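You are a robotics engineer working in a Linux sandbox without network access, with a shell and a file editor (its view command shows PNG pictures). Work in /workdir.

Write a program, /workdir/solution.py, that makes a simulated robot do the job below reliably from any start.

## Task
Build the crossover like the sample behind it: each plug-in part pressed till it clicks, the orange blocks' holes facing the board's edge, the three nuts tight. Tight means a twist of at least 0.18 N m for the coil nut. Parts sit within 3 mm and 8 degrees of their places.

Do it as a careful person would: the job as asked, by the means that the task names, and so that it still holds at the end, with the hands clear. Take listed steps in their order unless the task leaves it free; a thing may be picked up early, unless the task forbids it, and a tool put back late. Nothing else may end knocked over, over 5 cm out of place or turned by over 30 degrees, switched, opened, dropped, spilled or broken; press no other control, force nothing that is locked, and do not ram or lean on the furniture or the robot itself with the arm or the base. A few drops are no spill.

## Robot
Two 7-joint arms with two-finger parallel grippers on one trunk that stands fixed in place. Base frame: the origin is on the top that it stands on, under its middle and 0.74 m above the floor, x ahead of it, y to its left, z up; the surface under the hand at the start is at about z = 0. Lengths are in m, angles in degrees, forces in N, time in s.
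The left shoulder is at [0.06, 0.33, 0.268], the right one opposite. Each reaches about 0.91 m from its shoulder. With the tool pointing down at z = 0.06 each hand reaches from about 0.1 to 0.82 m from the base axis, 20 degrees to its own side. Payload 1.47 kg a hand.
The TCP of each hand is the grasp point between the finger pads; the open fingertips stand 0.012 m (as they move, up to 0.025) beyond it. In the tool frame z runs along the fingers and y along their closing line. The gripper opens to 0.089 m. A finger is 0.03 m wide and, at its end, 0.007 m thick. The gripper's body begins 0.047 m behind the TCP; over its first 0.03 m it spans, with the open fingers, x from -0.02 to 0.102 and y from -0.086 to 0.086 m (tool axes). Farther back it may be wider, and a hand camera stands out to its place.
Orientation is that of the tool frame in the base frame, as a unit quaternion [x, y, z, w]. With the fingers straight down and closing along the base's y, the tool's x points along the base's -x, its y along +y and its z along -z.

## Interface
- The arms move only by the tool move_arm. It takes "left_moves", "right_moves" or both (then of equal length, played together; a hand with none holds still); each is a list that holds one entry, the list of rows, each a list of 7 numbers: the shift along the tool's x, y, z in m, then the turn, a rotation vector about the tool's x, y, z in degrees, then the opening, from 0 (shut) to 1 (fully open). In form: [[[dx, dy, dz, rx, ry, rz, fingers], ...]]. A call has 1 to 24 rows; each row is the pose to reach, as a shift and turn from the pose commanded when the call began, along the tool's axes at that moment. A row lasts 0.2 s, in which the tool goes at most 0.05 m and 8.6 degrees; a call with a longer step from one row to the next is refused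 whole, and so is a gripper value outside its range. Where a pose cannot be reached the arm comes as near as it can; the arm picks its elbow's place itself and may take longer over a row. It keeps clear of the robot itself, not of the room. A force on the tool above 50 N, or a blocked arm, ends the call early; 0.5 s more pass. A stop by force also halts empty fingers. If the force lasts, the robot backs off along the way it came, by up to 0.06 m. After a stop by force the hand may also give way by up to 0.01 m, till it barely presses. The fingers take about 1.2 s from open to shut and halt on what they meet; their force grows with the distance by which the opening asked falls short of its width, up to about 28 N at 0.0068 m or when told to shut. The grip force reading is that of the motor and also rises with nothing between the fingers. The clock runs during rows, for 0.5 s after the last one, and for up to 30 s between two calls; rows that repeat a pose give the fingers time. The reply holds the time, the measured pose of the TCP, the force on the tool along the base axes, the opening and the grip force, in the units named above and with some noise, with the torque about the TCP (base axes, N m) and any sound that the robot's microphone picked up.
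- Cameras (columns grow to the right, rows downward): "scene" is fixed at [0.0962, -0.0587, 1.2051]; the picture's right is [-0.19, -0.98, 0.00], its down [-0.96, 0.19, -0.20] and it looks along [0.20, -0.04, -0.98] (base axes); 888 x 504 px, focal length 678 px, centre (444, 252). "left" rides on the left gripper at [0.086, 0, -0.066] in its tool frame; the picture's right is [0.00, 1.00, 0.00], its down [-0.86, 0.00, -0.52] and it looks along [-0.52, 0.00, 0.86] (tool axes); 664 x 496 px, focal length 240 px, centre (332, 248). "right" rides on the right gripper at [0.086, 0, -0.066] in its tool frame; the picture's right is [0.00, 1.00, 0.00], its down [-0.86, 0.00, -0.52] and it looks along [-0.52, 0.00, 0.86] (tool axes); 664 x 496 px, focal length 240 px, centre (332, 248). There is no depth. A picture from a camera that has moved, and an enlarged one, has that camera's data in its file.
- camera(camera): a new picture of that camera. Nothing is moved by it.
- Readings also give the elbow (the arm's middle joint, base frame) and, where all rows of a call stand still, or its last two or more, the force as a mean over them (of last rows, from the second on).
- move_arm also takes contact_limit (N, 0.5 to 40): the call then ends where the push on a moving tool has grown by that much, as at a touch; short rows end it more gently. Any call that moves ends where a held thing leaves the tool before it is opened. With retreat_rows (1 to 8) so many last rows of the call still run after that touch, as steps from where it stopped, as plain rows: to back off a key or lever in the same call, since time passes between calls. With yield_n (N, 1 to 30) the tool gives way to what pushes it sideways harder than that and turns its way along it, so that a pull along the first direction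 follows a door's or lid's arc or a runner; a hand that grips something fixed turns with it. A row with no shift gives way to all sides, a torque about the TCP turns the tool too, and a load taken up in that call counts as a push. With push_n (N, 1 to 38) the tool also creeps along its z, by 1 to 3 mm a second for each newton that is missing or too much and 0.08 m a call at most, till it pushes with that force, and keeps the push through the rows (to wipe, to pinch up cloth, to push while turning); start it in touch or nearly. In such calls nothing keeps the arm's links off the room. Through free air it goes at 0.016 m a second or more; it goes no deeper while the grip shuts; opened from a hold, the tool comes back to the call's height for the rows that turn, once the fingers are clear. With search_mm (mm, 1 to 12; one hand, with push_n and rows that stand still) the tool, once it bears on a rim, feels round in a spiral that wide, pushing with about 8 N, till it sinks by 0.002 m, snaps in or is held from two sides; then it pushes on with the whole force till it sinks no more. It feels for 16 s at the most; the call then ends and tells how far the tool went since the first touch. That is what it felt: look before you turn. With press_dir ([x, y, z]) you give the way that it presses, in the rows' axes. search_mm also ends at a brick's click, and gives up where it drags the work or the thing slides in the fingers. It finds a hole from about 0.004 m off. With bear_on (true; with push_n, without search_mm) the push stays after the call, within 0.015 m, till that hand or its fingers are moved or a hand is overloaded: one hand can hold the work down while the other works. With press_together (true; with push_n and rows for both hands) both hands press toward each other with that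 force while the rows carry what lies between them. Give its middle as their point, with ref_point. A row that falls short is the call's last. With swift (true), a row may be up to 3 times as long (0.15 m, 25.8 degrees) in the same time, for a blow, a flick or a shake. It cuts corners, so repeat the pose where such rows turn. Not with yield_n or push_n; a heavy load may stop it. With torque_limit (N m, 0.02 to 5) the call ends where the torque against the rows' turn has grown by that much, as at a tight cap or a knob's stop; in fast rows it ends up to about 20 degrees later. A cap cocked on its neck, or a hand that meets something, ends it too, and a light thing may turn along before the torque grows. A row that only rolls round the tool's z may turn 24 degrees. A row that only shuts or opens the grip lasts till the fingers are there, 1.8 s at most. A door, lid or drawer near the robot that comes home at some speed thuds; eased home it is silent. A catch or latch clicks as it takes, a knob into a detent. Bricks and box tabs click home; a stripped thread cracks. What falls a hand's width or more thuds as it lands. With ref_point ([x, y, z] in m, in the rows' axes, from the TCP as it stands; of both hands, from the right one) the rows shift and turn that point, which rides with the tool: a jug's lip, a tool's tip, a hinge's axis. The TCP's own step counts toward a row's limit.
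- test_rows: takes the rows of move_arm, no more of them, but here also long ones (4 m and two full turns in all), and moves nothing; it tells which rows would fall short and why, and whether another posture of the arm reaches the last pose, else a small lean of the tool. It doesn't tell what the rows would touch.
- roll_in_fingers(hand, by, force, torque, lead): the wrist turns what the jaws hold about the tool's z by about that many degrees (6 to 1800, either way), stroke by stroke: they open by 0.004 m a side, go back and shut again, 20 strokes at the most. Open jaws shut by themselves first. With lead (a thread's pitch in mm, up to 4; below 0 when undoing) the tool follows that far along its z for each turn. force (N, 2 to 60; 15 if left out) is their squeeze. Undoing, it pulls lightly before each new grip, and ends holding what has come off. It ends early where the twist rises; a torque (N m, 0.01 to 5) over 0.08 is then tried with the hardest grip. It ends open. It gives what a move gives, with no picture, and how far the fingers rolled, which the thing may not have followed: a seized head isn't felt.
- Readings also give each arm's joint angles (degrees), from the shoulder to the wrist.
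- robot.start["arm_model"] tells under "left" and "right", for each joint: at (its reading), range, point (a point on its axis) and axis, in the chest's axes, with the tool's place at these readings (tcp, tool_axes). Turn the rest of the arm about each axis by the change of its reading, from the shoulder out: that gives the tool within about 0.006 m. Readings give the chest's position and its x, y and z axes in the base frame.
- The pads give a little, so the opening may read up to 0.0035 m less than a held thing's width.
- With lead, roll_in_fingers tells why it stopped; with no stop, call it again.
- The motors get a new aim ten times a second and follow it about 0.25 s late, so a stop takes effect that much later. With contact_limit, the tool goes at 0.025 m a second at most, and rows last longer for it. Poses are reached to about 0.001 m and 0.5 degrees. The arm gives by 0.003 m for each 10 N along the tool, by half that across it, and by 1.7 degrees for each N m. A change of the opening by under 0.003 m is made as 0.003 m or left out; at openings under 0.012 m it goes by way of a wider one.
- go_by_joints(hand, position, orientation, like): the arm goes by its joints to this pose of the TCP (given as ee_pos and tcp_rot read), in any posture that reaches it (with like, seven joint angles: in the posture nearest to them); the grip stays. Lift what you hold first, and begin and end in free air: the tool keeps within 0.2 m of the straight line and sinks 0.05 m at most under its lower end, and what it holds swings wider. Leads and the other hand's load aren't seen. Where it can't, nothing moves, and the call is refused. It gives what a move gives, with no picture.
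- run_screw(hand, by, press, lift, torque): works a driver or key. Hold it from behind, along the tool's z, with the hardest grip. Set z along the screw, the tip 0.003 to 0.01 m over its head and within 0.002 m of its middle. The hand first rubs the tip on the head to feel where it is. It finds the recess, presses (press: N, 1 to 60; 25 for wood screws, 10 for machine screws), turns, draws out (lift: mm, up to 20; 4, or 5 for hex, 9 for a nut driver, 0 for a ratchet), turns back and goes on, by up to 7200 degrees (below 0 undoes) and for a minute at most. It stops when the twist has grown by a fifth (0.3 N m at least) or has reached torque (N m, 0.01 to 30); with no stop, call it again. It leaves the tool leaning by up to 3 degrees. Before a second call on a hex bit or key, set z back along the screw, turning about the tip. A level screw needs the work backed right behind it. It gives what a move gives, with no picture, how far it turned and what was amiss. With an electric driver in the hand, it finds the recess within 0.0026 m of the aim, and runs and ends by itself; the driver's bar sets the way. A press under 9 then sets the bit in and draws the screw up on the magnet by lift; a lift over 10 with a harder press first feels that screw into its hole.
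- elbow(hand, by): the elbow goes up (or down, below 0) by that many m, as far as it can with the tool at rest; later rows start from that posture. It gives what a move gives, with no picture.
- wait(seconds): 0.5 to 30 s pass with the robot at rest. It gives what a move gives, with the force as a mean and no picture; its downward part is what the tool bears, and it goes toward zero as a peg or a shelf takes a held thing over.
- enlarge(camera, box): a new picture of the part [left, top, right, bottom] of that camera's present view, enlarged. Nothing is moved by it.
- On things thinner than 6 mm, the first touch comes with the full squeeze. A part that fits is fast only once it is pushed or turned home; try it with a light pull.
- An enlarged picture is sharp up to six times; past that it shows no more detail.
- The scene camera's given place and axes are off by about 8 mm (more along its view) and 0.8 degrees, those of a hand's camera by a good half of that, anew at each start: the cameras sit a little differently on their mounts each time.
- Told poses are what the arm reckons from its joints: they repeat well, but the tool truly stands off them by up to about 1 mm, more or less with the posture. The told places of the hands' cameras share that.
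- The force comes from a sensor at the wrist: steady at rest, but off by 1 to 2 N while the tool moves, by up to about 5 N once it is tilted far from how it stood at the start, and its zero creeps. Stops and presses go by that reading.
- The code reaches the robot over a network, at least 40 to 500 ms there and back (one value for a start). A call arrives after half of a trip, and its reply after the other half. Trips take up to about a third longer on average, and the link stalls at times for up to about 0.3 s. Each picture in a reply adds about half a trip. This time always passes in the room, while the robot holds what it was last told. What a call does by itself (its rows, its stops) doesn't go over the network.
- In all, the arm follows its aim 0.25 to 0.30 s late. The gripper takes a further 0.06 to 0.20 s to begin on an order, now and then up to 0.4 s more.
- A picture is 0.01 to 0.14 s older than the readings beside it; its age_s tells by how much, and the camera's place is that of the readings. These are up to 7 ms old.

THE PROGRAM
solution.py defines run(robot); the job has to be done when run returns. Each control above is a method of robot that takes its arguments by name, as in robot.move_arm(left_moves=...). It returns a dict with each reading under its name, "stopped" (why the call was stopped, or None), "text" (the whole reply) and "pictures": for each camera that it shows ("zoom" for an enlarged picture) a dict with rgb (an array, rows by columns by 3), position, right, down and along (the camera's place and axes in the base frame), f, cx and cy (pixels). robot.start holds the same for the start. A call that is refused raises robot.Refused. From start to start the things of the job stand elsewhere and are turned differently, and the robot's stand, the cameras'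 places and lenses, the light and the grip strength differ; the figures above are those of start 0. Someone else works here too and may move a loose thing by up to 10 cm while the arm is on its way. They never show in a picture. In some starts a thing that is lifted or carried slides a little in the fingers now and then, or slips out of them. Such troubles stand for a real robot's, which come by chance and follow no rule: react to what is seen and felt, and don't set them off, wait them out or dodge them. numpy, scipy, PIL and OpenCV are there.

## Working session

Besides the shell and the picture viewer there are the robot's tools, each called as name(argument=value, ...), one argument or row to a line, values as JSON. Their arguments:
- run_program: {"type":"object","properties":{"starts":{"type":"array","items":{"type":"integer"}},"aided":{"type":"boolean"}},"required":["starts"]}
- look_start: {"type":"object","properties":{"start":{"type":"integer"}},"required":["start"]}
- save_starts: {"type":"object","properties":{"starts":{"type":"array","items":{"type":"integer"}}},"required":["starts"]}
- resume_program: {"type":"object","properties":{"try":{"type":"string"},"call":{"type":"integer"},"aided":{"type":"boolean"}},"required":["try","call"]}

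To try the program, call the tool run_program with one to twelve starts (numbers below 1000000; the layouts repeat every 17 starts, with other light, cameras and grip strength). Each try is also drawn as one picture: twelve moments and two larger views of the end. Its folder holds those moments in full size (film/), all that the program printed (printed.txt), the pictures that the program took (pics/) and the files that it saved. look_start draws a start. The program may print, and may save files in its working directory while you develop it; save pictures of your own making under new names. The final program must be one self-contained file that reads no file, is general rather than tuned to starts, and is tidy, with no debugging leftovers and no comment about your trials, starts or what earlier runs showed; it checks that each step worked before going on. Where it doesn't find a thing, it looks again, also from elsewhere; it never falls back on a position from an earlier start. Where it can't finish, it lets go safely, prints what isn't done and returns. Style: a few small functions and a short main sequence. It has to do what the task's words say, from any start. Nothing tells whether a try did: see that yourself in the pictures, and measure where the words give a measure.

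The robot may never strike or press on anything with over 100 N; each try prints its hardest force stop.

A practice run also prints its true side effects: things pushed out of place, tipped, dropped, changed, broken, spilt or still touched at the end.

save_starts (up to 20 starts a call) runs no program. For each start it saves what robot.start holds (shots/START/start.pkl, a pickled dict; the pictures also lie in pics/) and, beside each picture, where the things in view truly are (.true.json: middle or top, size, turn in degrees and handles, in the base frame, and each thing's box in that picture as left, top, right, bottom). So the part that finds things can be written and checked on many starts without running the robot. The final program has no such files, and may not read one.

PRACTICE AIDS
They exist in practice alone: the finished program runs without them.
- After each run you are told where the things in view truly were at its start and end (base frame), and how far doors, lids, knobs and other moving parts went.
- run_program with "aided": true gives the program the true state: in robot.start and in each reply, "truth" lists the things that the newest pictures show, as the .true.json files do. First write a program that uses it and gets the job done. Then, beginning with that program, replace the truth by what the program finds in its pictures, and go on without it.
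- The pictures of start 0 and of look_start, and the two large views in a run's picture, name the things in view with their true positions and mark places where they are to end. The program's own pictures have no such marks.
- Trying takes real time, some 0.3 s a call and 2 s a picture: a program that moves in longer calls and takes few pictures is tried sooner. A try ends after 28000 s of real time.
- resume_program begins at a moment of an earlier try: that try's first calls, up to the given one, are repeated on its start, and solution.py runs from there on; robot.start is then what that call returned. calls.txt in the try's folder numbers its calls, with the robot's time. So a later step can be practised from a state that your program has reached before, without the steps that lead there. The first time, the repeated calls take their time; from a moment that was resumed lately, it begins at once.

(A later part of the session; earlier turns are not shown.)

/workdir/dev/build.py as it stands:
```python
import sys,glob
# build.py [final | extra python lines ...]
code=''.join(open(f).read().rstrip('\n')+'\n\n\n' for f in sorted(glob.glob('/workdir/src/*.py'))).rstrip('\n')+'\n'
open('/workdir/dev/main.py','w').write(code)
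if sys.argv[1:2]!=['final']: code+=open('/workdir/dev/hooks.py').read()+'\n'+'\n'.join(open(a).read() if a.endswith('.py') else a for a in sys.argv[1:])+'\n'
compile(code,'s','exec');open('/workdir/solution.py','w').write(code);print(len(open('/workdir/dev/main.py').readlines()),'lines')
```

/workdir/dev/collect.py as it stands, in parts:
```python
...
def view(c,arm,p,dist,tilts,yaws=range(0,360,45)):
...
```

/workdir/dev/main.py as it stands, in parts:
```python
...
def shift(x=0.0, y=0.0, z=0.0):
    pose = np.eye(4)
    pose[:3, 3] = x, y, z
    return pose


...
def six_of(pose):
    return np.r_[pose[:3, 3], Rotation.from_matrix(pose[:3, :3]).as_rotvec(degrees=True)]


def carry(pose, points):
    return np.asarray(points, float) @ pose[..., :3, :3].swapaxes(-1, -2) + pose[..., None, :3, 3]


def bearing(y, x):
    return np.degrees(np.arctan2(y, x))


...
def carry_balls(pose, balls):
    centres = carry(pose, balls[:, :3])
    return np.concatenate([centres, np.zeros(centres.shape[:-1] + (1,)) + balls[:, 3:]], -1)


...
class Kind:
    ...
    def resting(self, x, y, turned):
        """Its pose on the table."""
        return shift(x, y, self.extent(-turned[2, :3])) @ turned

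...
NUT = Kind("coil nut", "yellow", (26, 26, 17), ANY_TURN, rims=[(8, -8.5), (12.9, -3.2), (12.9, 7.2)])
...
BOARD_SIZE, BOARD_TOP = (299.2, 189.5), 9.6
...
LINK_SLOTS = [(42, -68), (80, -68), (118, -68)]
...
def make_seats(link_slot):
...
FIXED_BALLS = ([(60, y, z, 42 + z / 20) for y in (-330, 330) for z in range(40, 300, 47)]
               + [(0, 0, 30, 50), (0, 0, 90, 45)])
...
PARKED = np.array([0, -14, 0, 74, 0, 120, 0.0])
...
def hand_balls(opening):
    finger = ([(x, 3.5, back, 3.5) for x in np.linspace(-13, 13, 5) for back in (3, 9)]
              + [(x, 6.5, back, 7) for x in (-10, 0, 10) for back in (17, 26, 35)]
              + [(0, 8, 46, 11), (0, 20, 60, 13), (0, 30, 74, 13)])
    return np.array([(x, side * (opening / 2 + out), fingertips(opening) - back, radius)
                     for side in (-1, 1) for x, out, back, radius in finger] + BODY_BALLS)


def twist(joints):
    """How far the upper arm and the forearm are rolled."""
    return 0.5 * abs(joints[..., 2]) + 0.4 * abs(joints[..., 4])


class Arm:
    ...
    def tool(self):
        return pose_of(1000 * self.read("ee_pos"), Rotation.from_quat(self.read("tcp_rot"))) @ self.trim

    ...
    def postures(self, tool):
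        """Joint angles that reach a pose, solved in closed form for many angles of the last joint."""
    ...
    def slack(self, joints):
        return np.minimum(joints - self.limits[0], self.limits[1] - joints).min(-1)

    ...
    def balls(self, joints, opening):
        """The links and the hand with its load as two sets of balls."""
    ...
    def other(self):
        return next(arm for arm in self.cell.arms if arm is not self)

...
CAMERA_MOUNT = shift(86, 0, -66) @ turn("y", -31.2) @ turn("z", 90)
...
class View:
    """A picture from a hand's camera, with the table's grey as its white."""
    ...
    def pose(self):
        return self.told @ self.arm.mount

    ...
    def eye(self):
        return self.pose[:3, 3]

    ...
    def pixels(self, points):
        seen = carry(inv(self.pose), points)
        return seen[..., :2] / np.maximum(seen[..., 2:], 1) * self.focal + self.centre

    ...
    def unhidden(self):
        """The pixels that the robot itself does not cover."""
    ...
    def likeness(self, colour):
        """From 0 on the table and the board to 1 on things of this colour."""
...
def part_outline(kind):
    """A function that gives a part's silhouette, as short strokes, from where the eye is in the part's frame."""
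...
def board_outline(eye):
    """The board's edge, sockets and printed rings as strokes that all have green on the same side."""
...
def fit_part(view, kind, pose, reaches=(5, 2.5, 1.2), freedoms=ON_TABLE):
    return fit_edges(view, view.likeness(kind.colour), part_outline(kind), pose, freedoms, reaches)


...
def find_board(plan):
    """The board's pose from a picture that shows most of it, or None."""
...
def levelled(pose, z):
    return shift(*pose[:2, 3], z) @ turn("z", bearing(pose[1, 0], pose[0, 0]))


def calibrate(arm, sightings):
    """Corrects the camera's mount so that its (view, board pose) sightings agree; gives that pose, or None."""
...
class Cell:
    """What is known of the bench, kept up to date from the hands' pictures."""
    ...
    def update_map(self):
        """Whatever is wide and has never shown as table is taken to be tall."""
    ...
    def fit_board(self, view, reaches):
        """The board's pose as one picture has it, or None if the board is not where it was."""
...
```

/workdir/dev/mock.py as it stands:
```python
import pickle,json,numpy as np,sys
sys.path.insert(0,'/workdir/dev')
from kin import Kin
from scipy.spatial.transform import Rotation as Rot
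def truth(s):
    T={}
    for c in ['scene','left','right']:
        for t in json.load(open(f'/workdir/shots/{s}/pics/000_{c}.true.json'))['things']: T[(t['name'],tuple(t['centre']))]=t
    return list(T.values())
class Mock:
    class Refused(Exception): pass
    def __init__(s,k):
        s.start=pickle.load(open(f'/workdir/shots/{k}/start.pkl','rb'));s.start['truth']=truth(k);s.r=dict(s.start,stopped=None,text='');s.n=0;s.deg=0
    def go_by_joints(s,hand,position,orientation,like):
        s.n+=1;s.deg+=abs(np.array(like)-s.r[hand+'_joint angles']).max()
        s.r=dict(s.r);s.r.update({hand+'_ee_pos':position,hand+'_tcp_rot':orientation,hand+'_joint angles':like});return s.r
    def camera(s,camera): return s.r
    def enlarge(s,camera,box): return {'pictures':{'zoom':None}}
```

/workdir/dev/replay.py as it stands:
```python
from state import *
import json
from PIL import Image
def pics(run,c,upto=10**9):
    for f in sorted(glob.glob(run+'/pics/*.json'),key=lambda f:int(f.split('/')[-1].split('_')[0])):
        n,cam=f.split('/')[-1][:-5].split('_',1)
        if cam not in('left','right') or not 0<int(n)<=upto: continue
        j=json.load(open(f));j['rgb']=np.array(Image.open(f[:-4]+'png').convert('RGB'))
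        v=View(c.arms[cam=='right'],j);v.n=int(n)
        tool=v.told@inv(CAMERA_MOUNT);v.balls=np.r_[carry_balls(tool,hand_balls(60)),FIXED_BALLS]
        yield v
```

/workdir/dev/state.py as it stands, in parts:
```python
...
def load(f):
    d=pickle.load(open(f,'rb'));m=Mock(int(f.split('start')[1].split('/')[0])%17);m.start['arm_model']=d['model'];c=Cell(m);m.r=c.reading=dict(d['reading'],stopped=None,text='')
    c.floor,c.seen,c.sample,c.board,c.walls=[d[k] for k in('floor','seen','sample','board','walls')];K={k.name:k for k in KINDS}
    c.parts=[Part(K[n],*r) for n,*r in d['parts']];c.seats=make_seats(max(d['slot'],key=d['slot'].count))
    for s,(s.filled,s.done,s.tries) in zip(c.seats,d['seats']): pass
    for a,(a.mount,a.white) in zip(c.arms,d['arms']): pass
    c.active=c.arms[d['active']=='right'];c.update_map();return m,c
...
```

```bash
cd /workdir; sed -n 820,890p runs/046_start508/calls.txt | awk '{printf "%s %s %s | ", $1,$2,$4} END{print ""}'; ls runs/046_start508/pics | grep png | tail -12; ls runs/046_start508/film; cat dev/tile.py
```

```text
820 1477.7 camera | 821 1479.2 wait | 822 1479.3 enlarge | 823 1484.9 move_arm | 824 1487.2 go_by_joints | 825 1491.4 move_arm | 826 1493.3 move_arm | 827 1497.3 move_arm | 828 1498.4 move_arm | 829 1500.8 go_by_joints | 830 1501.9 wait | 831 1502.0 camera | 832 1505.3 go_by_joints | 833 1507.7 go_by_joints | 834 1510.1 go_by_joints | 835 1511.2 wait | 836 1511.4 camera | 837 1513.0 wait | 838 1513.2 enlarge | 839 1517.7 move_arm | 840 1519.1 go_by_joints | 841 1520.2 wait | 842 1520.3 enlarge | 843 1523.7 move_arm | 844 1525.9 move_arm | 845 1528.0 move_arm | 846 1529.5 go_by_joints | 847 1531.3 go_by_joints | 848 1532.4 wait | 849 1532.5 camera | 850 1533.8 wait | 851 1534.0 enlarge | 852 1535.8 move_arm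 | 853 1536.9 wait | 854 1537.1 camera | 855 1538.1 move_arm | 856 1540.7 move_arm | 857 1541.9 move_arm | 858 1543.0 move_arm | 859 1545.1 go_by_joints | 860 1547.6 go_by_joints | 861 1548.7 wait | 862 1548.8 camera | 863 1550.5 wait | 864 1550.6 enlarge | 865 1553.4 move_arm | 866 1554.5 go_by_joints | 867 1555.7 wait | 868 1555.9 enlarge | 869 1559.5 move_arm | 870 1561.1 move_arm | 871 1562.2 wait | 872 1562.4 enlarge | 873 1563.8 move_arm | 874 1566.0 go_by_joints | 875 1568.5 go_by_joints | 876 1569.7 wait | 877 1569.8 camera | 878 1571.1 wait | 879 1571.2 enlarge | 880 1573.9 move_arm | 881 1575.0 wait | 882 1575.1 camera | 883 1576.1 move_arm | 884 1578.0 move_arm | 885 1579.5 move_arm | 886 1580.3 move_arm | 887 1583.1 roll_in_fingers | 888 1585.2 roll_in_fingers | 889 1587.4 roll_in_fingers | 890 1589.6 roll_in_fingers | 
901_zoom.png
905_zoom.png
912_right.png
914_zoom.png
917_right.png
925_left.png
928_zoom.png
932_zoom.png
936_zoom.png
941_left.png
943_zoom.png
946_left.png
00_0s.png
01_51s.png
02_108s.png
03_156s.png
04_252s.png
05_393s.png
06_599s.png
07_779s.png
08_960s.png
09_1122s.png
10_1392s.png
11_1649s.png
import sys,cv2,numpy as np
# usage: tile.py out cols scale files...
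out,cols,scale=sys.argv[1],int(sys.argv[2]),float(sys.argv[3])
ims=[]
for f in sys.argv[4:]:
    a=cv2.imread(f); a=cv2.resize(a,(int(664*scale),int(496*scale)) if a.shape[1]!=888 else (int(664*scale),int(664*scale*504/888)),interpolation=cv2.INTER_AREA)
    b=np.zeros((int(496*scale),int(664*scale),3),np.uint8); b[:a.shape[0],:a.shape[1]]=a
    cv2.putText(b,f.split('/')[-1][:-4],(3,14),0,0.45,(0,255,255),1); ims.append(b)
while len(ims)%cols: ims.append(ims[0]*0)
cv2.imwrite(out,np.vstack([np.hstack(ims[i:i+cols]) for i in range(0,len(ims),cols)]))
```

```bash
cd /workdir; P=runs/046_start508/pics; python dev/tile.py view/a.png 3 0.75 $P/925_left.png $P/928_zoom.png $P/932_zoom.png $P/936_zoom.png $P/941_left.png $P/943_zoom.png $P/946_left.png runs/046_start508/film/11_1649s.png
```

```text
(no output)
```

View /workdir/view/a.png

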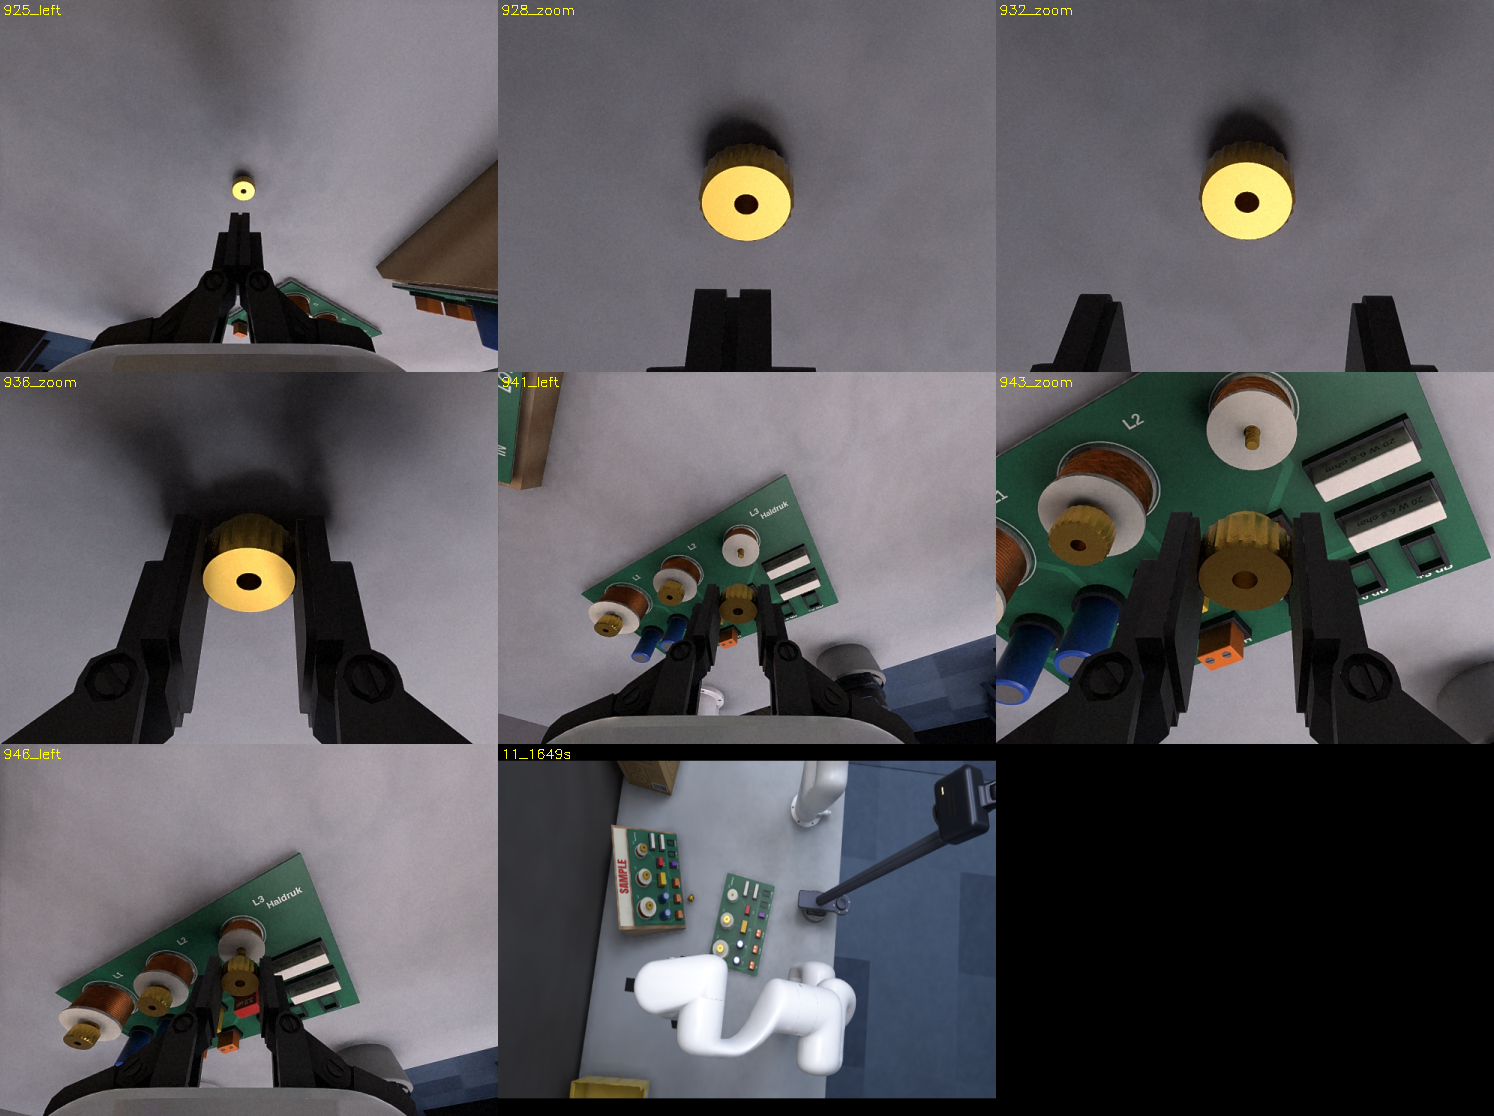

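```bash
cd /workdir; cat > solution.py <<'E'
def run(robot):
    print(robot.start["text"])
    robot.camera(camera="left")
    r = robot.roll_in_fingers(hand="left", by=150, torque=0.24, lead=1.0)
    print(r["text"])
    robot.camera(camera="left")
    robot.camera(camera="scene")
E
```

```text
(no output)
```

resume_program(
  try="046_start508",
  call=887,
)

```text
start 508: the program ran to its end; ended at 1586 s after 4 calls; force stops 0; side effects: none; picture: runs/047_start508/film.png
truly, at the start (base frame, m): crossover board middle [0.272, 0.083, 0.026], turned -98.0 degrees; large coil middle [0.296, 0.475, 0.016], turned -115.0 degrees; medium coil middle [0.564, 0.325, 0.014], turned -54.0 degrees; small coil middle [0.087, 0.226, 0.011], turned -112.0 degrees; coil nut middle [0.355, 0.304, 0.009], turned -98.0 degrees; coil nut middle [0.417, 0.373, 0.009], turned -32.0 degrees; coil nut middle [0.497, 0.385, 0.009], turned 73.0 degrees; round capacitor middle [0.403, -0.201, 0.013], turned 3.0 degrees; round capacitor middle [0.429, 0.064, 0.013], turned 110.0 degrees; film capacitor middle [0.319, -0.332, 0.009], turned 51.0 degrees; film capacitor middle [0.454, -0.248, 0.007], turned -179.0 degrees; power resistor middle [0.506, -0.339, 0.006], turned -89.0 degrees; power resistor middle [0.547, 0.224, 0.006], turned 163.0 degrees; terminal block middle [0.327, -0.13, 0.011], turned -66.0 degrees; terminal block middle [0.449, -0.115, 0.008], turned -155.0 degrees; terminal block middle [0.136, -0.208, 0.008], turned -30.0 degrees
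truly, at the end (base frame, m): crossover board middle [0.272, 0.084, 0.026], turned -98.0 degrees; large coil middle [0.34, 0.178, 0.026], turned -134.0 degrees; medium coil middle [0.328, 0.084, 0.023], turned -104.0 degrees; small coil middle [0.317, -0.001, 0.021], turned -23.0 degrees; coil nut middle [0.34, 0.178, 0.05], turned -152.0 degrees; coil nut middle [0.328, 0.084, 0.045], turned -94.0 degrees; coil nut middle [0.474, 0.025, 0.013], turned -127.0 degrees; round capacitor middle [0.269, 0.155, 0.031], turned -89.0 degrees; round capacitor middle [0.276, 0.206, 0.031], turned -25.0 degrees; film capacitor middle [0.262, 0.097, 0.025], turned -97.0 degrees; power resistor middle [0.23, -0.024, 0.019], turned -97.0 degrees; power resistor middle [0.267, -0.029, 0.019], turned -98.0 degrees; terminal block middle [0.205, 0.111, 0.021], turned -98.0 degrees; level link middle [0.199, 0.051, 0.02], turned 82.0 degrees; sample crossover middle [0.622, -0.005, 0.082], turned -75.0 degrees
clock: 1583.1
left_ee_pos: [0.316, 0.0001, 0.0706]
left_tcp_rot: [0.946, -0.326, -0.002, 0.001]
left_contact_force: [0.0, 0.5, 0.1]
left_mean force: [-0.04, 0.62, 0.38]
left_torque: [-0.09, 0.0, -0.02]
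left_grip_width: 0.0
left_gripper_force: 22.7
left_joint angles: [26.3, 6.5, 25.5, 139.2, -4.5, 35.1, 17.4]
left_elbow: [0.122, 0.2739, 0.5539]
right_ee_pos: [0.374, -0.3295, 0.556]
right_tcp_rot: [1.0, 0.0, -0.001, -0.002]
right_contact_force: [0.2, 0.2, -0.2]
right_mean force: [0.21, 0.05, -0.22]
right_torque: [-0.03, 0.04, -0.01]
right_grip_width: 0.0449
right_gripper_force: 0.0
right_joint angles: [0.2, -13.9, -0.2, 74.0, 0.2, 120.1, 0.0]
right_elbow: [0.0398, -0.3302, 0.5649]
chest position: [-0.0, 0.0002, 0.2679]
chest axes: [[1.0, 0.0, 0.0], [0.0, 1.0, 0.0], [0.0, 0.0, 1.0]]
fingers rolled: 0.0
strokes: 0
stopped: the jaws are shut, and hold nothing
clock: 1585.5
left_ee_pos: [0.316, 0.0001, 0.0706]
left_tcp_rot: [0.946, -0.326, -0.002, 0.001]
left_contact_force: [0.1, 0.5, 0.3]
left_mean force: [0.0, 0.59, 0.38]
left_torque: [-0.08, 0.02, -0.02]
left_grip_width: 0.0
left_gripper_force: 22.5
left_joint angles: [26.3, 6.5, 25.5, 139.2, -4.5, 35.1, 17.4]
left_elbow: [0.122, 0.2739, 0.5539]
right_ee_pos: [0.374, -0.3295, 0.556]
right_tcp_rot: [1.0, 0.0, -0.001, -0.002]
right_contact_force: [0.2, -0.1, 0.0]
right_mean force: [0.2, 0.03, -0.19]
right_torque: [0.01, 0.04, -0.01]
right_grip_width: 0.0449
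right_gripper_force: 0.1
right_joint angles: [0.2, -13.9, -0.2, 74.0, 0.2, 120.1, 0.0]
right_elbow: [0.0398, -0.3302, 0.5649]
chest position: [-0.0, 0.0002, 0.2679]
chest axes: [[1.0, 0.0, 0.0], [0.0, 1.0, 0.0], [0.0, 0.0, 1.0]]
fingers rolled: 0.0
strokes: 0
stopped: the jaws are shut, and hold nothing
```

```bash
cd /workdir; cat > solution.py <<'E'
def run(robot):
    t=lambda r: print([l for l in r["text"].split("\n") if not l.startswith(("right","chest"))])
    t(robot.start)
    robot.enlarge(camera="left", box=[232,200,432,350])
    robot.enlarge(camera="scene", box=[300,100,500,250])
    t(robot.move_arm(left_moves=[[[0,0,0,0,0,0,35/89]]*2]))
    robot.enlarge(camera="left", box=[232,200,432,350])
    robot.wait(seconds=1)
    robot.camera(camera="left")
E
```

```text
(no output)
```

resume_program(
  try="046_start508",
  call=884,
)

```text
start 508: the program ran to its end; ended at 1582 s after 6 calls; force stops 0; side effects: none; picture: runs/048_start508/film.png
truly, at the start (base frame, m): crossover board middle [0.272, 0.083, 0.026], turned -98.0 degrees; large coil middle [0.296, 0.475, 0.016], turned -115.0 degrees; medium coil middle [0.564, 0.325, 0.014], turned -54.0 degrees; small coil middle [0.087, 0.226, 0.011], turned -112.0 degrees; coil nut middle [0.355, 0.304, 0.009], turned -98.0 degrees; coil nut middle [0.417, 0.373, 0.009], turned -32.0 degrees; coil nut middle [0.497, 0.385, 0.009], turned 73.0 degrees; round capacitor middle [0.403, -0.201, 0.013], turned 3.0 degrees; round capacitor middle [0.429, 0.064, 0.013], turned 110.0 degrees; film capacitor middle [0.319, -0.332, 0.009], turned 51.0 degrees; film capacitor middle [0.454, -0.248, 0.007], turned -179.0 degrees; power resistor middle [0.506, -0.339, 0.006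], turned -89.0 degrees; power resistor middle [0.547, 0.224, 0.006], turned 163.0 degrees; terminal block middle [0.327, -0.13, 0.011], turned -66.0 degrees; terminal block middle [0.449, -0.115, 0.008], turned -155.0 degrees; terminal block middle [0.136, -0.208, 0.008], turned -30.0 degrees
truly, at the end (base frame, m): crossover board middle [0.272, 0.084, 0.026], turned -98.0 degrees; large coil middle [0.34, 0.178, 0.026], turned -134.0 degrees; medium coil middle [0.328, 0.084, 0.023], turned -104.0 degrees; small coil middle [0.317, -0.001, 0.021], turned -23.0 degrees; coil nut middle [0.34, 0.178, 0.05], turned -152.0 degrees; coil nut middle [0.328, 0.084, 0.045], turned -94.0 degrees; coil nut middle [0.37, -0.031, 0.013], turned 83.0 degrees; round capacitor middle [0.276, 0.206, 0.031], turned -25.0 degrees; film capacitor middle [0.262, 0.097, 0.025], turned -97.0 degrees; film capacitor middle [0.254, 0.041, 0.022], turned 83.0 degrees; power resistor middle [0.23, -0.024, 0.019], turned -97.0 degrees; power resistor middle [0.267, -0.029, 0.019], turned -98.0 degrees; terminal block middle [0.212, 0.162, 0.021], turned -97.0 degrees; terminal block middle [0.205, 0.111, 0.021], turned -98.0 degrees; level link middle [0.199, 0.051, 0.02], turned 82.0 degrees; sample crossover middle [0.622, -0.005, 0.082], turned -75.0 degrees
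['clock: 1578.0', 'left_ee_pos: [0.3171, -0.0016, 0.0707]', 'left_tcp_rot: [0.946, -0.326, 0.002, 0.0]', 'left_contact_force: [-0.2, 0.5, 0.3]', 'left_torque: [-0.05, 0.0, -0.02]', 'left_grip_width: 0.026', 'left_gripper_force: 27.9', 'left_joint angles: [26.6, 6.8, 25.4, 139.0, -5.4, 34.9, 18.3]', 'left_elbow: [0.1231, 0.2729, 0.553]', "left joints allow a turn about the tool's z of: [230.0, -160.0]", "stopped in row 6 (left hand): the force on the tool changed by as much as was asked; the commanded pose now lies on the row's line, as far along as the tool got"]
['clock: 1579.9', 'left_ee_pos: [0.3167, -0.0008, 0.0707]', 'left_tcp_rot: [0.946, -0.326, 0.002, 0.0]', 'left_contact_force: [-0.1, 0.2, 0.7]', 'left_mean force: [-0.13, 0.37, 0.2]', 'left_torque: [-0.05, -0.02, -0.02]', 'left_grip_width: 0.0348', 'left_gripper_force: 0.1', 'left_joint angles: [26.5, 6.6, 25.4, 139.1, -5.3, 34.8, 18.2]', 'left_elbow: [0.1221, 0.2739, 0.554]', "left joints allow a turn about the tool's z of: [230.0, -160.0]"]
```

```bash
cd /workdir; P=runs/048_start508/pics; ls $P | tail; python dev/tile.py view/a.png 3 0.8 $(ls $P/*.png | sort -V | tail -5) runs/046_start508/pics/943_zoom.png
```

```text
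950_zoom.json
950_zoom.png
951_zoom.json
951_zoom.png
953_zoom.json
953_zoom.png
955_left.json
955_left.png
```

View /workdir/view/a.png

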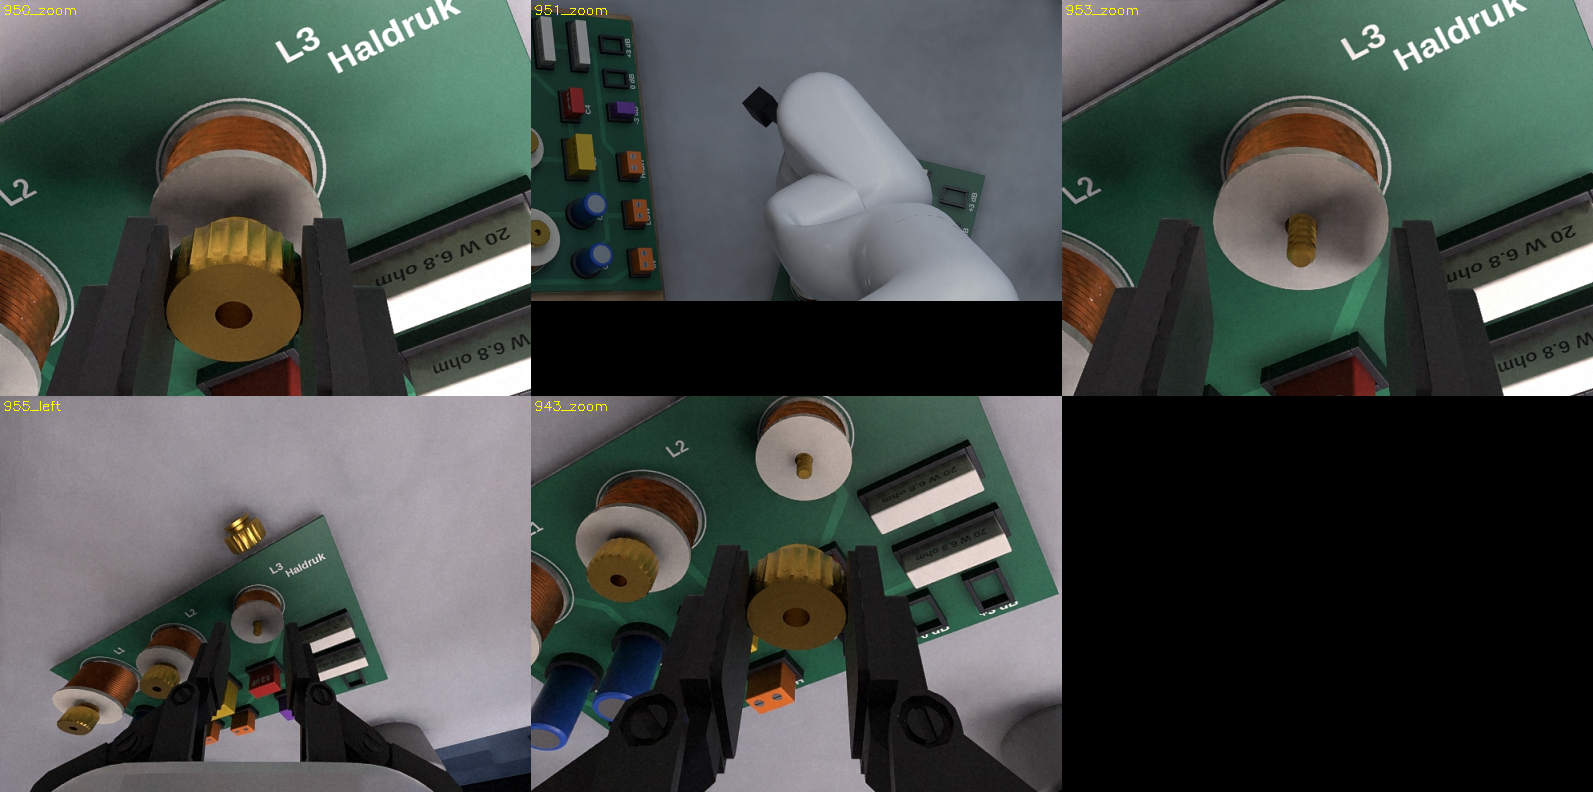

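```bash
cd /workdir; cat dev/state.py; cat dev/whites.py | head -40; cat dev/build.py; ls runs/046_start508/pics | grep json | sort -V | head -40 | tr '\n' ' '; cat runs/046_start508/pics/936_zoom.json
```

```text
import sys,time,pickle,glob;sys.path.insert(0,'/workdir/dev')
from mock import *
exec(open('/workdir/dev/main.py').read());np.set_printoptions(precision=1,suppress=True,linewidth=200)
def load(f):
    d=pickle.load(open(f,'rb'));m=Mock(int(f.split('start')[1].split('/')[0])%17);m.start['arm_model']=d['model'];c=Cell(m);m.r=c.reading=dict(d['reading'],stopped=None,text='')
    c.floor,c.seen,c.sample,c.board,c.walls=[d[k] for k in('floor','seen','sample','board','walls')];K={k.name:k for k in KINDS}
    c.parts=[Part(K[n],*r) for n,*r in d['parts']];c.seats=make_seats(max(d['slot'],key=d['slot'].count))
    for s,(s.filled,s.done,s.tries) in zip(c.seats,d['seats']): pass
    for a,(a.mount,a.white) in zip(c.arms,d['arms']): pass
    c.active=c.arms[d['active']=='right'];c.update_map();return m,c
def mapimg(c,balls=None,S=2):
    a=np.zeros((*c.seen.shape,3),np.uint8);a[c.seen]=(60,60,120);a[c.floor]=(170,170,170);a[c.clearance==0]//=2;a[c.clearance==0,2]=255
    a[gap_to_prisms(c.grid,c.prisms)==0]=(0,150,0)
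    a=cv2.resize(a,None,fx=S,fy=S,interpolation=cv2.INTER_NEAREST)
    for b in [] if balls is None else balls: cv2.circle(a,tuple(np.int32((Plan.cells(b[:2])/COARSE+.5)*S)),int(b[3]/6*S),(255,0,0),1)
    return cv2.flip(cv2.transpose(a),-1)
if __name__=='__main__':
    ims=[]
    for f in sys.argv[1:]:
        m,c=load(f);ims.append(mapimg(c))
    cv2.imwrite('view/a.png',np.vstack(ims))
import sys;sys.path.insert(0,'/workdir/dev')
from replay import *
from multiprocessing import Pool
from itertools import islice
cv2.setNumThreads(1)
def real_balls(v,w=89):
    a=v.arm;q=a.postures(v.told@inv(CAMERA_MOUNT));q=q[q[:,5]>8]
    if len(q):
        q=q[(twist(q)+3*np.maximum(30-a.slack(q),0)).argmin()]
        v.balls=np.vstack([*a.balls(q,w),*a.other.balls(PARKED,60),FIXED_BALLS])
def one(run):
    m,c=load(sorted(glob.glob('/workdir/runs/036_start112/s0*.pkl'))[3])
    for a in c.arms: a.mount=np.eye(4);a.white=None
    V=list(pics(run,c,400));out=[]
    for a in c.arms:
        W=[v for v in V if v.arm is a]
        if len(W)<8: continue
        for v in W[:25]: real_balls(v)
        balance_white(W[0]);first=a.white.copy()
        # reference: mode of the chroma of table-level pixels in later pictures
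        ref=[]
        for v in W[5:25]:
            p=Plan(v);px=p.rgb[p.seen&(p.rgb.max(-1)>0.4)][::7]
            ch=np.log(px[:,[0,2]]/px[:,1:2]+1e-3);H,e,_=np.histogram2d(*ch.T,bins=np.arange(-.6,.6,.01));H=cv2.GaussianBlur(H,(0,0),2)
            i,j=np.unravel_index(H.argmax(),H.shape);near=norm(ch-[e[i],e[j]],axis=1)<.05
            ref.append([e[i]+.005,e[j]+.005,np.median(px[near,1])])
        p=Plan(W[0]);l,t=Plan.cells(np.array([60,-400])).astype(int);r,b=Plan.cells(np.array([540,400])).astype(int);ch=p.chroma[t:b:3,l:r:3][p.seen[t:b:3,l:r:3]]
        cnt=np.array([(abs(ch-x)<.04).mean() for x in ch[::100]]);far=abs(ch[::100])>.12
        out.append(f"{a.name[0]} {first.round()} {np.median(ref,0).round(2).tolist()} {cnt.max():.2f}/{cnt[far].max():.2f}")
    return run[-12:]+' '+' | '.join(out)
if __name__=='__main__':
    runs=[r for n in sys.argv[1:] for r in sorted(glob.glob(f'/workdir/runs/{n}_start*'))]
    for s in Pool(4).imap(one,runs): print(s,flush=True)
import sys,glob
# build.py [final | extra python lines ...]
code=''.join(open(f).read().rstrip('\n')+'\n\n\n' for f in sorted(glob.glob('/workdir/src/*.py'))).rstrip('\n')+'\n'
open('/workdir/dev/main.py','w').write(code)
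if sys.argv[1:2]!=['final']: code+=open('/workdir/dev/hooks.py').read()+'\n'+'\n'.join(open(a).read() if a.endswith('.py') else a for a in sys.argv[1:])+'\n'
compile(code,'s','exec');open('/workdir/solution.py','w').write(code);print(len(open('/workdir/dev/main.py').readlines()),'lines')
000_left.json 000_right.json 000_scene.json 007_left.json 011_left.json 014_left.json 018_left.json 021_left.json 026_left.json 030_left.json 034_left.json 038_left.json 041_left.json 045_left.json 050_right.json 054_right.json 058_right.json 061_right.json 065_right.json 069_right.json 072_right.json 076_right.json 080_right.json 083_right.json 086_zoom.json 095_zoom.json 111_right.json 113_zoom.json 118_zoom.json 123_zoom.json 127_right.json 129_zoom.json 133_right.json 145_right.json 147_zoom.json 152_zoom.json 163_right.json 165_zoom.json 174_zoom.json 189_left.json {"position": [0.5628, 0.4388, 0.0941], "right": [0.6287, -0.7777, -0.0008], "down": [-0.662, -0.5357, 0.5241], "along": [-0.408, -0.329, -0.8517], "f": 579.9, "cx": 361.0, "cy": 106.5, "age_s": 0.129}
```

```bash
cd /workdir; cat dev/mock.py; cat > dev/rerun.py <<'E'
"""Replays the vision of a run that has no logs."""
import sys;sys.path.insert(0,'/workdir/dev')
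from state import *
import json
from PIL import Image
def real_balls(v,w=60):
    a=v.arm;q=a.postures(v.told@inv(CAMERA_MOUNT));q=q[q[:,5]>8]
    v.balls=np.r_[carry_balls(v.told@inv(CAMERA_MOUNT),hand_balls(w)),FIXED_BALLS]
    if len(q):
        q=q[(twist(q)+3*np.maximum(30-a.slack(q),0)).argmin()]
        v.balls=np.vstack([*a.balls(q,w),*a.other.balls(PARKED,60),FIXED_BALLS])
def names(run): return sorted([(int(f.split('/')[-1].split('_')[0]),f.split('_')[-1][:-5]) for f in glob.glob(run+'/pics/*.json')])
def view_of(run,c,n,cam=None):
    f=glob.glob(f'{run}/pics/{n:03d}_*.json')[0];j=json.load(open(f));j['rgb']=np.array(Image.open(f[:-4]+'png').convert('RGB'))
    if cam is None: cam=[k for m,k in names(run) if m<=n and k in('left','right')][-1]
    v=View(c.arms[cam=='right'],j);v.n=n;real_balls(v);return v
def observe(c,v):
    c.picture=lambda arm,point=None: v
    return c.observe(v.arm)
def setup(run,verbose=True):
    m=Mock(int(run.split('start')[1])%17);c=Cell(m);c.active=c.arms[0]
    N=[(n,k) for n,k in names(run) if n>0];first_zoom=next(n for n,k in N if k=='zoom')
    sight={a:[] for a in c.arms};done=set()
    for n,k in N:
        if n>first_zoom-3 or k=='zoom': break
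        v=view_of(run,c,n,k);p=observe(c,v);a=v.arm
        if a not in done and (b:=find_board(p)) is not None:
            if c.board is None: c.board=levelled(b,BOARD_TOP);c.update_map()
            if norm(v.eye-b[:3,3])<300: sight[a].append((v,b))
        if a not in done and len(sight[a])>=3 and (len(sight[a])==4 or norm(v.eye-c.board[:3,3])>300):
            c.board=calibrate(a,sight[a]);done.add(a);c.update_map()
            if verbose: print('calibrated',a.name,n,six_of(a.mount),a.white)
    c.seats=make_seats(LINK_SLOTS[0]);c.N=N;c.upto=n
    return c
def plist(c): return ' '.join(sorted(f"{p.kind.name[:3]}({p.pose[0,3]:.0f},{p.pose[1,3]:.0f})" for p in c.parts))
def draw(view,pts,col=(0,0,255),a=None):
    if a is None: a=np.ascontiguousarray(np.uint8(255*(view.raw[...,::-1]/255)**.7))
    for p in view.pixels(pts):
        if abs(p).max()<5000: cv2.circle(a,tuple(np.int32(p*16)),16,col,-1,cv2.LINE_AA,4)
    return a
def outline(v,kind,pose): return carry(pose,part_outline(kind)((inv(pose)@v.pose)[:3,3])[:,0])
E
cat > /tmp/t.py <<'E'
import sys;sys.path.insert(0,'/workdir/dev')
from rerun import *
run='/workdir/runs/046_start508';c=setup(run);print(plist(c))
ims=[]
v=view_of(run,c,932);tool=v.told@inv(CAMERA_MOUNT)
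p0=NUT.resting(tool[0,3],tool[1,3],np.eye(4));p,s=fit_part(v,NUT,p0,(4,2,1.2));print('hover',p[:3,3],s,tool[:3,3]);ims.append(draw(v,outline(v,NUT,p)))
v=view_of(run,c,936);tool=v.told@inv(CAMERA_MOUNT);held=inv(tool)@p;print('held0',held[:3,3])
fr=np.array([[*tool[:3,1],0,0,0],[*np.cross(tool[:3,1],[0,0,1]),0,0,0]])
q,s=fit_part(v,NUT,tool@held,(5,2.5,1.2),fr);h1=inv(tool)@q;print('held1',h1[:3,3],s);ims.append(draw(v,outline(v,NUT,q)));ims.append(cv2.cvtColor(np.uint8(255*v.likeness('yellow')),cv2.COLOR_GRAY2BGR))
v=view_of(run,c,943);tool=v.told@inv(CAMERA_MOUNT)
fr=np.array([[*tool[:3,1],0,0,0],[0,0,1,0,0,0]])
q,s=fit_part(v,NUT,tool@h1,(5,2.5,1.2),fr);h2=inv(tool)@q;print('held2',h2[:3,3],s);ims.append(draw(v,outline(v,NUT,q)));ims.append(cv2.cvtColor(np.uint8(255*v.likeness('yellow')),cv2.COLOR_GRAY2BGR))
ims=[cv2.resize(a,(664,496)) for a in ims];ims.append(ims[0]*0)
cv2.imwrite('view/a.png',np.vstack([np.hstack(ims[:3]),np.hstack(ims[3:])])[::1,::1])
E
python /tmp/t.py
```

```text
import pickle,json,numpy as np,sys
sys.path.insert(0,'/workdir/dev')
from kin import Kin
from scipy.spatial.transform import Rotation as Rot
def truth(s):
    T={}
    for c in ['scene','left','right']:
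        for t in json.load(open(f'/workdir/shots/{s}/pics/000_{c}.true.json'))['things']: T[(t['name'],tuple(t['centre']))]=t
    return list(T.values())
class Mock:
    class Refused(Exception): pass
    def __init__(s,k):
        s.start=pickle.load(open(f'/workdir/shots/{k}/start.pkl','rb'));s.start['truth']=truth(k);s.r=dict(s.start,stopped=None,text='');s.n=0;s.deg=0
    def go_by_joints(s,hand,position,orientation,like):
        s.n+=1;s.deg+=abs(np.array(like)-s.r[hand+'_joint angles']).max()
        s.r=dict(s.r);s.r.update({hand+'_ee_pos':position,hand+'_tcp_rot':orientation,hand+'_joint angles':like});return s.r
    def camera(s,camera): return s.r
    def enlarge(s,camera,box): return {'pictures':{'zoom':None}}
calibrated left 21 [ 5.5 -1.9 -3.7 -0.1  0.2  0. ] [152.3 145.7 151.9]
calibrated right 65 [ 3.2 -4.4 -1.2  0.   0.2  0. ] [131.5 137.  147. ]
coi(351,311) coi(416,373) coi(497,384) lar(295,474) lev(423,-32) lev(434,-33) med(564,324) pow(506,-341) pow(546,224) pow(829,644) red(454,-251) rou(402,-202) rou(426,69) sma(93,223) ter(134,-210) ter(324,-124) ter(334,-134) ter(449,-116) yel(318,-334)
hover [495.6 384.4   8.5] 0.7816496253452437 [495.4 384.8  94.6]
held0 [ 0.1  0.1 20.2]
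held1 [ 0.3  0.1 20.2] 0.5730365403493918
held2 [ 0.3  0.2 20.4] 0.5237822550722255
```

View /workdir/view/a.png

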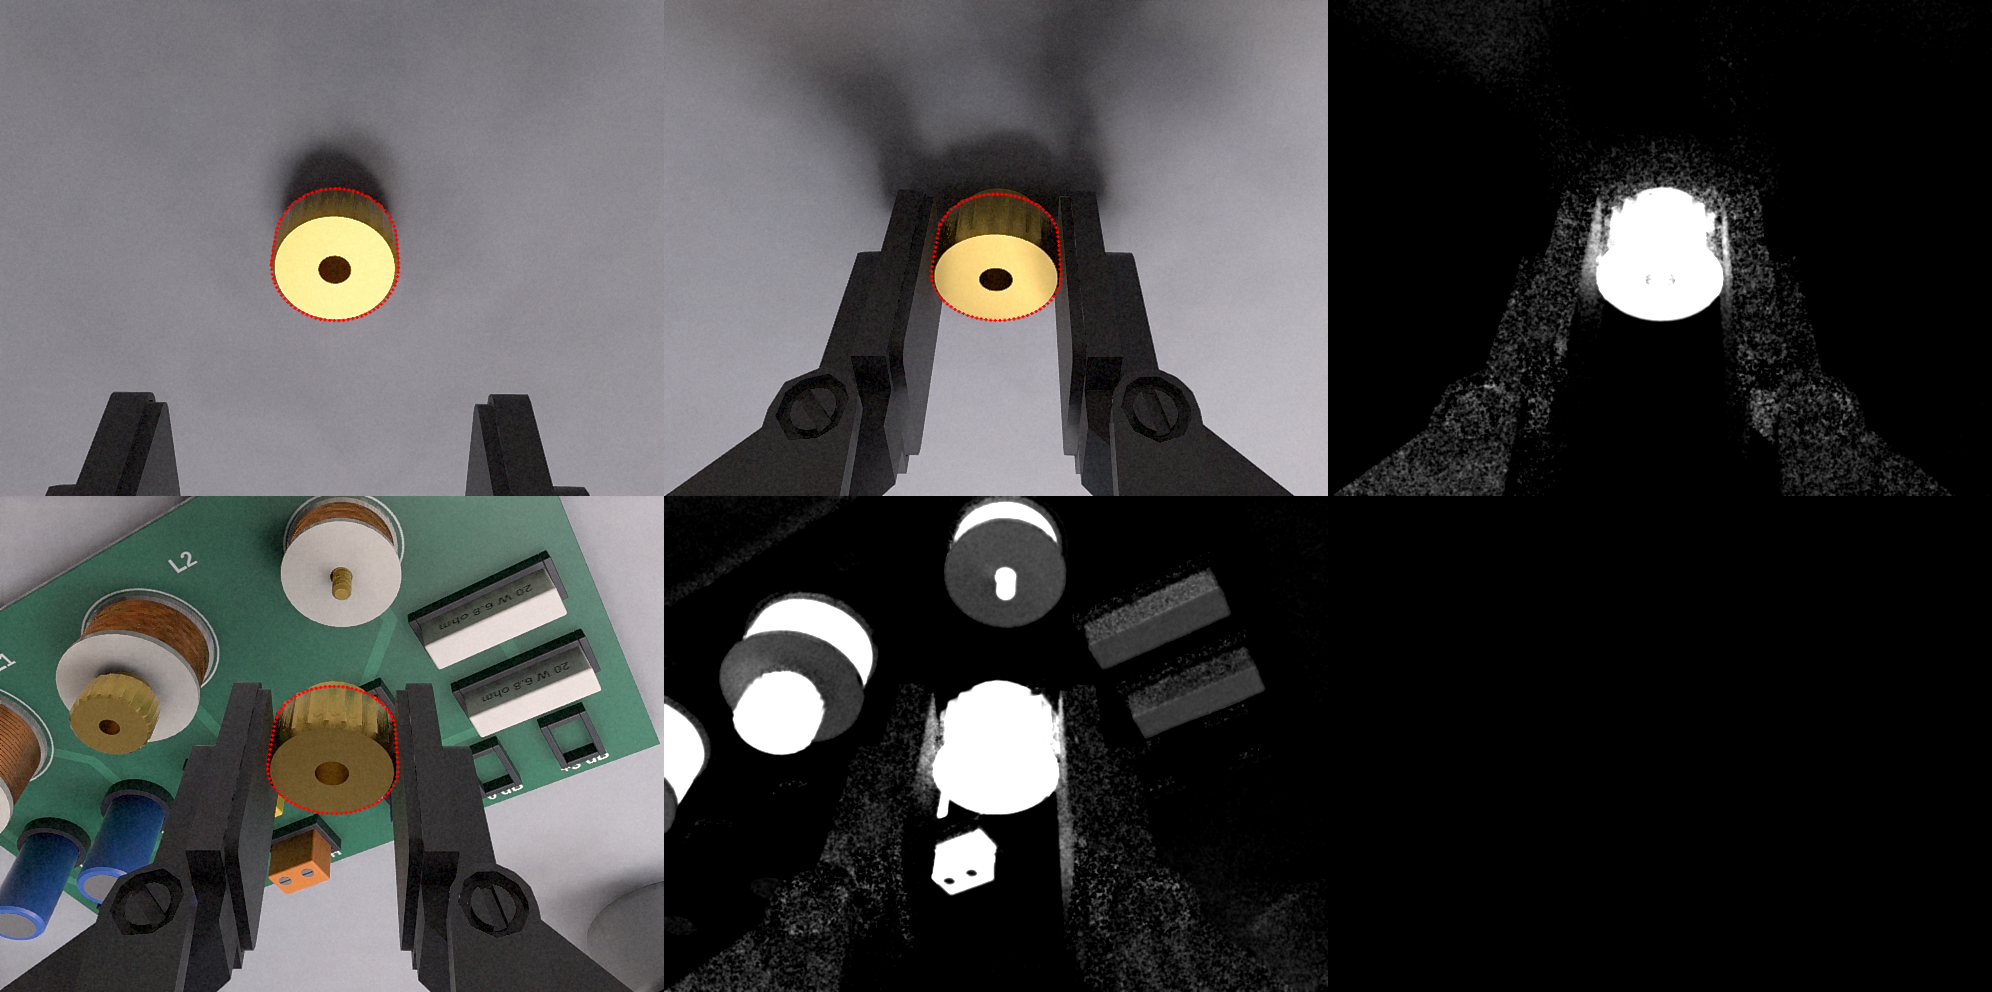

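```bash
cd /workdir; cat > /tmp/t.py <<'E'
import sys;sys.path.insert(0,'/workdir/dev')
from rerun import *
run='/workdir/runs/046_start508';c=setup(run);print(c.board[:3,3],bearing(c.board[1,0],c.board[0,0]))
for s in c.seats: s.filled=True
seat=c.seats[-1];seat.filled=False
ims=[]
for n,reach in((941,(8,4,2,1.2)),(946,(2.5,1.2))):
    v=view_of(run,c,n);real_balls(v,26)
    tool=v.told@inv(CAMERA_MOUNT);print('tool',tool[:3,3])
    v.balls=np.r_[v.balls,[[*(tool@shift(z=20))[:3,3],norm(NUT.size)/2.3]]]
    sc=[];fe=fit_edges
    def spy(*a): r=fe(*a);sc.append(r[1]);return r
    import rerun;c.fit_board.__func__.__globals__['fit_edges']=spy
    b=c.fit_board(v,reach);c.fit_board.__func__.__globals__['fit_edges']=fe
    print(n,sc,six_of(inv(c.board)@b),(b@seat.pose)[:3,3])
    a=draw(v,carry(b,board_outline((inv(b)@v.pose)[:3,3])[:,0]));a[v.unhidden()==0]//=2;ims.append(cv2.resize(a,None,fx=1.4,fy=1.4))
cv2.imwrite('view/a.png',np.hstack(ims))
E
python /tmp/t.py
```

```text
calibrated left 21 [ 5.5 -1.9 -3.7 -0.1  0.2  0. ] [152.3 145.7 151.9]
calibrated right 65 [ 3.2 -4.4 -1.2  0.   0.2  0. ] [131.5 137.  147. ]
[271.6  82.7   9.6] -97.4374037840404
tool [316.4  -1.  124.9]
941 [np.float64(0.8861271587892049)] [ 0.   0.  -0.1  0.3 -0.3  0. ] [315.3  -0.9  40.7]
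tool [315.9  -1.2  78.8]
946 [np.float64(0.8485688738781428)] [ 0.   0.   0.3  0.4 -0.3  0. ] [315.8  -0.6  41.1]
```

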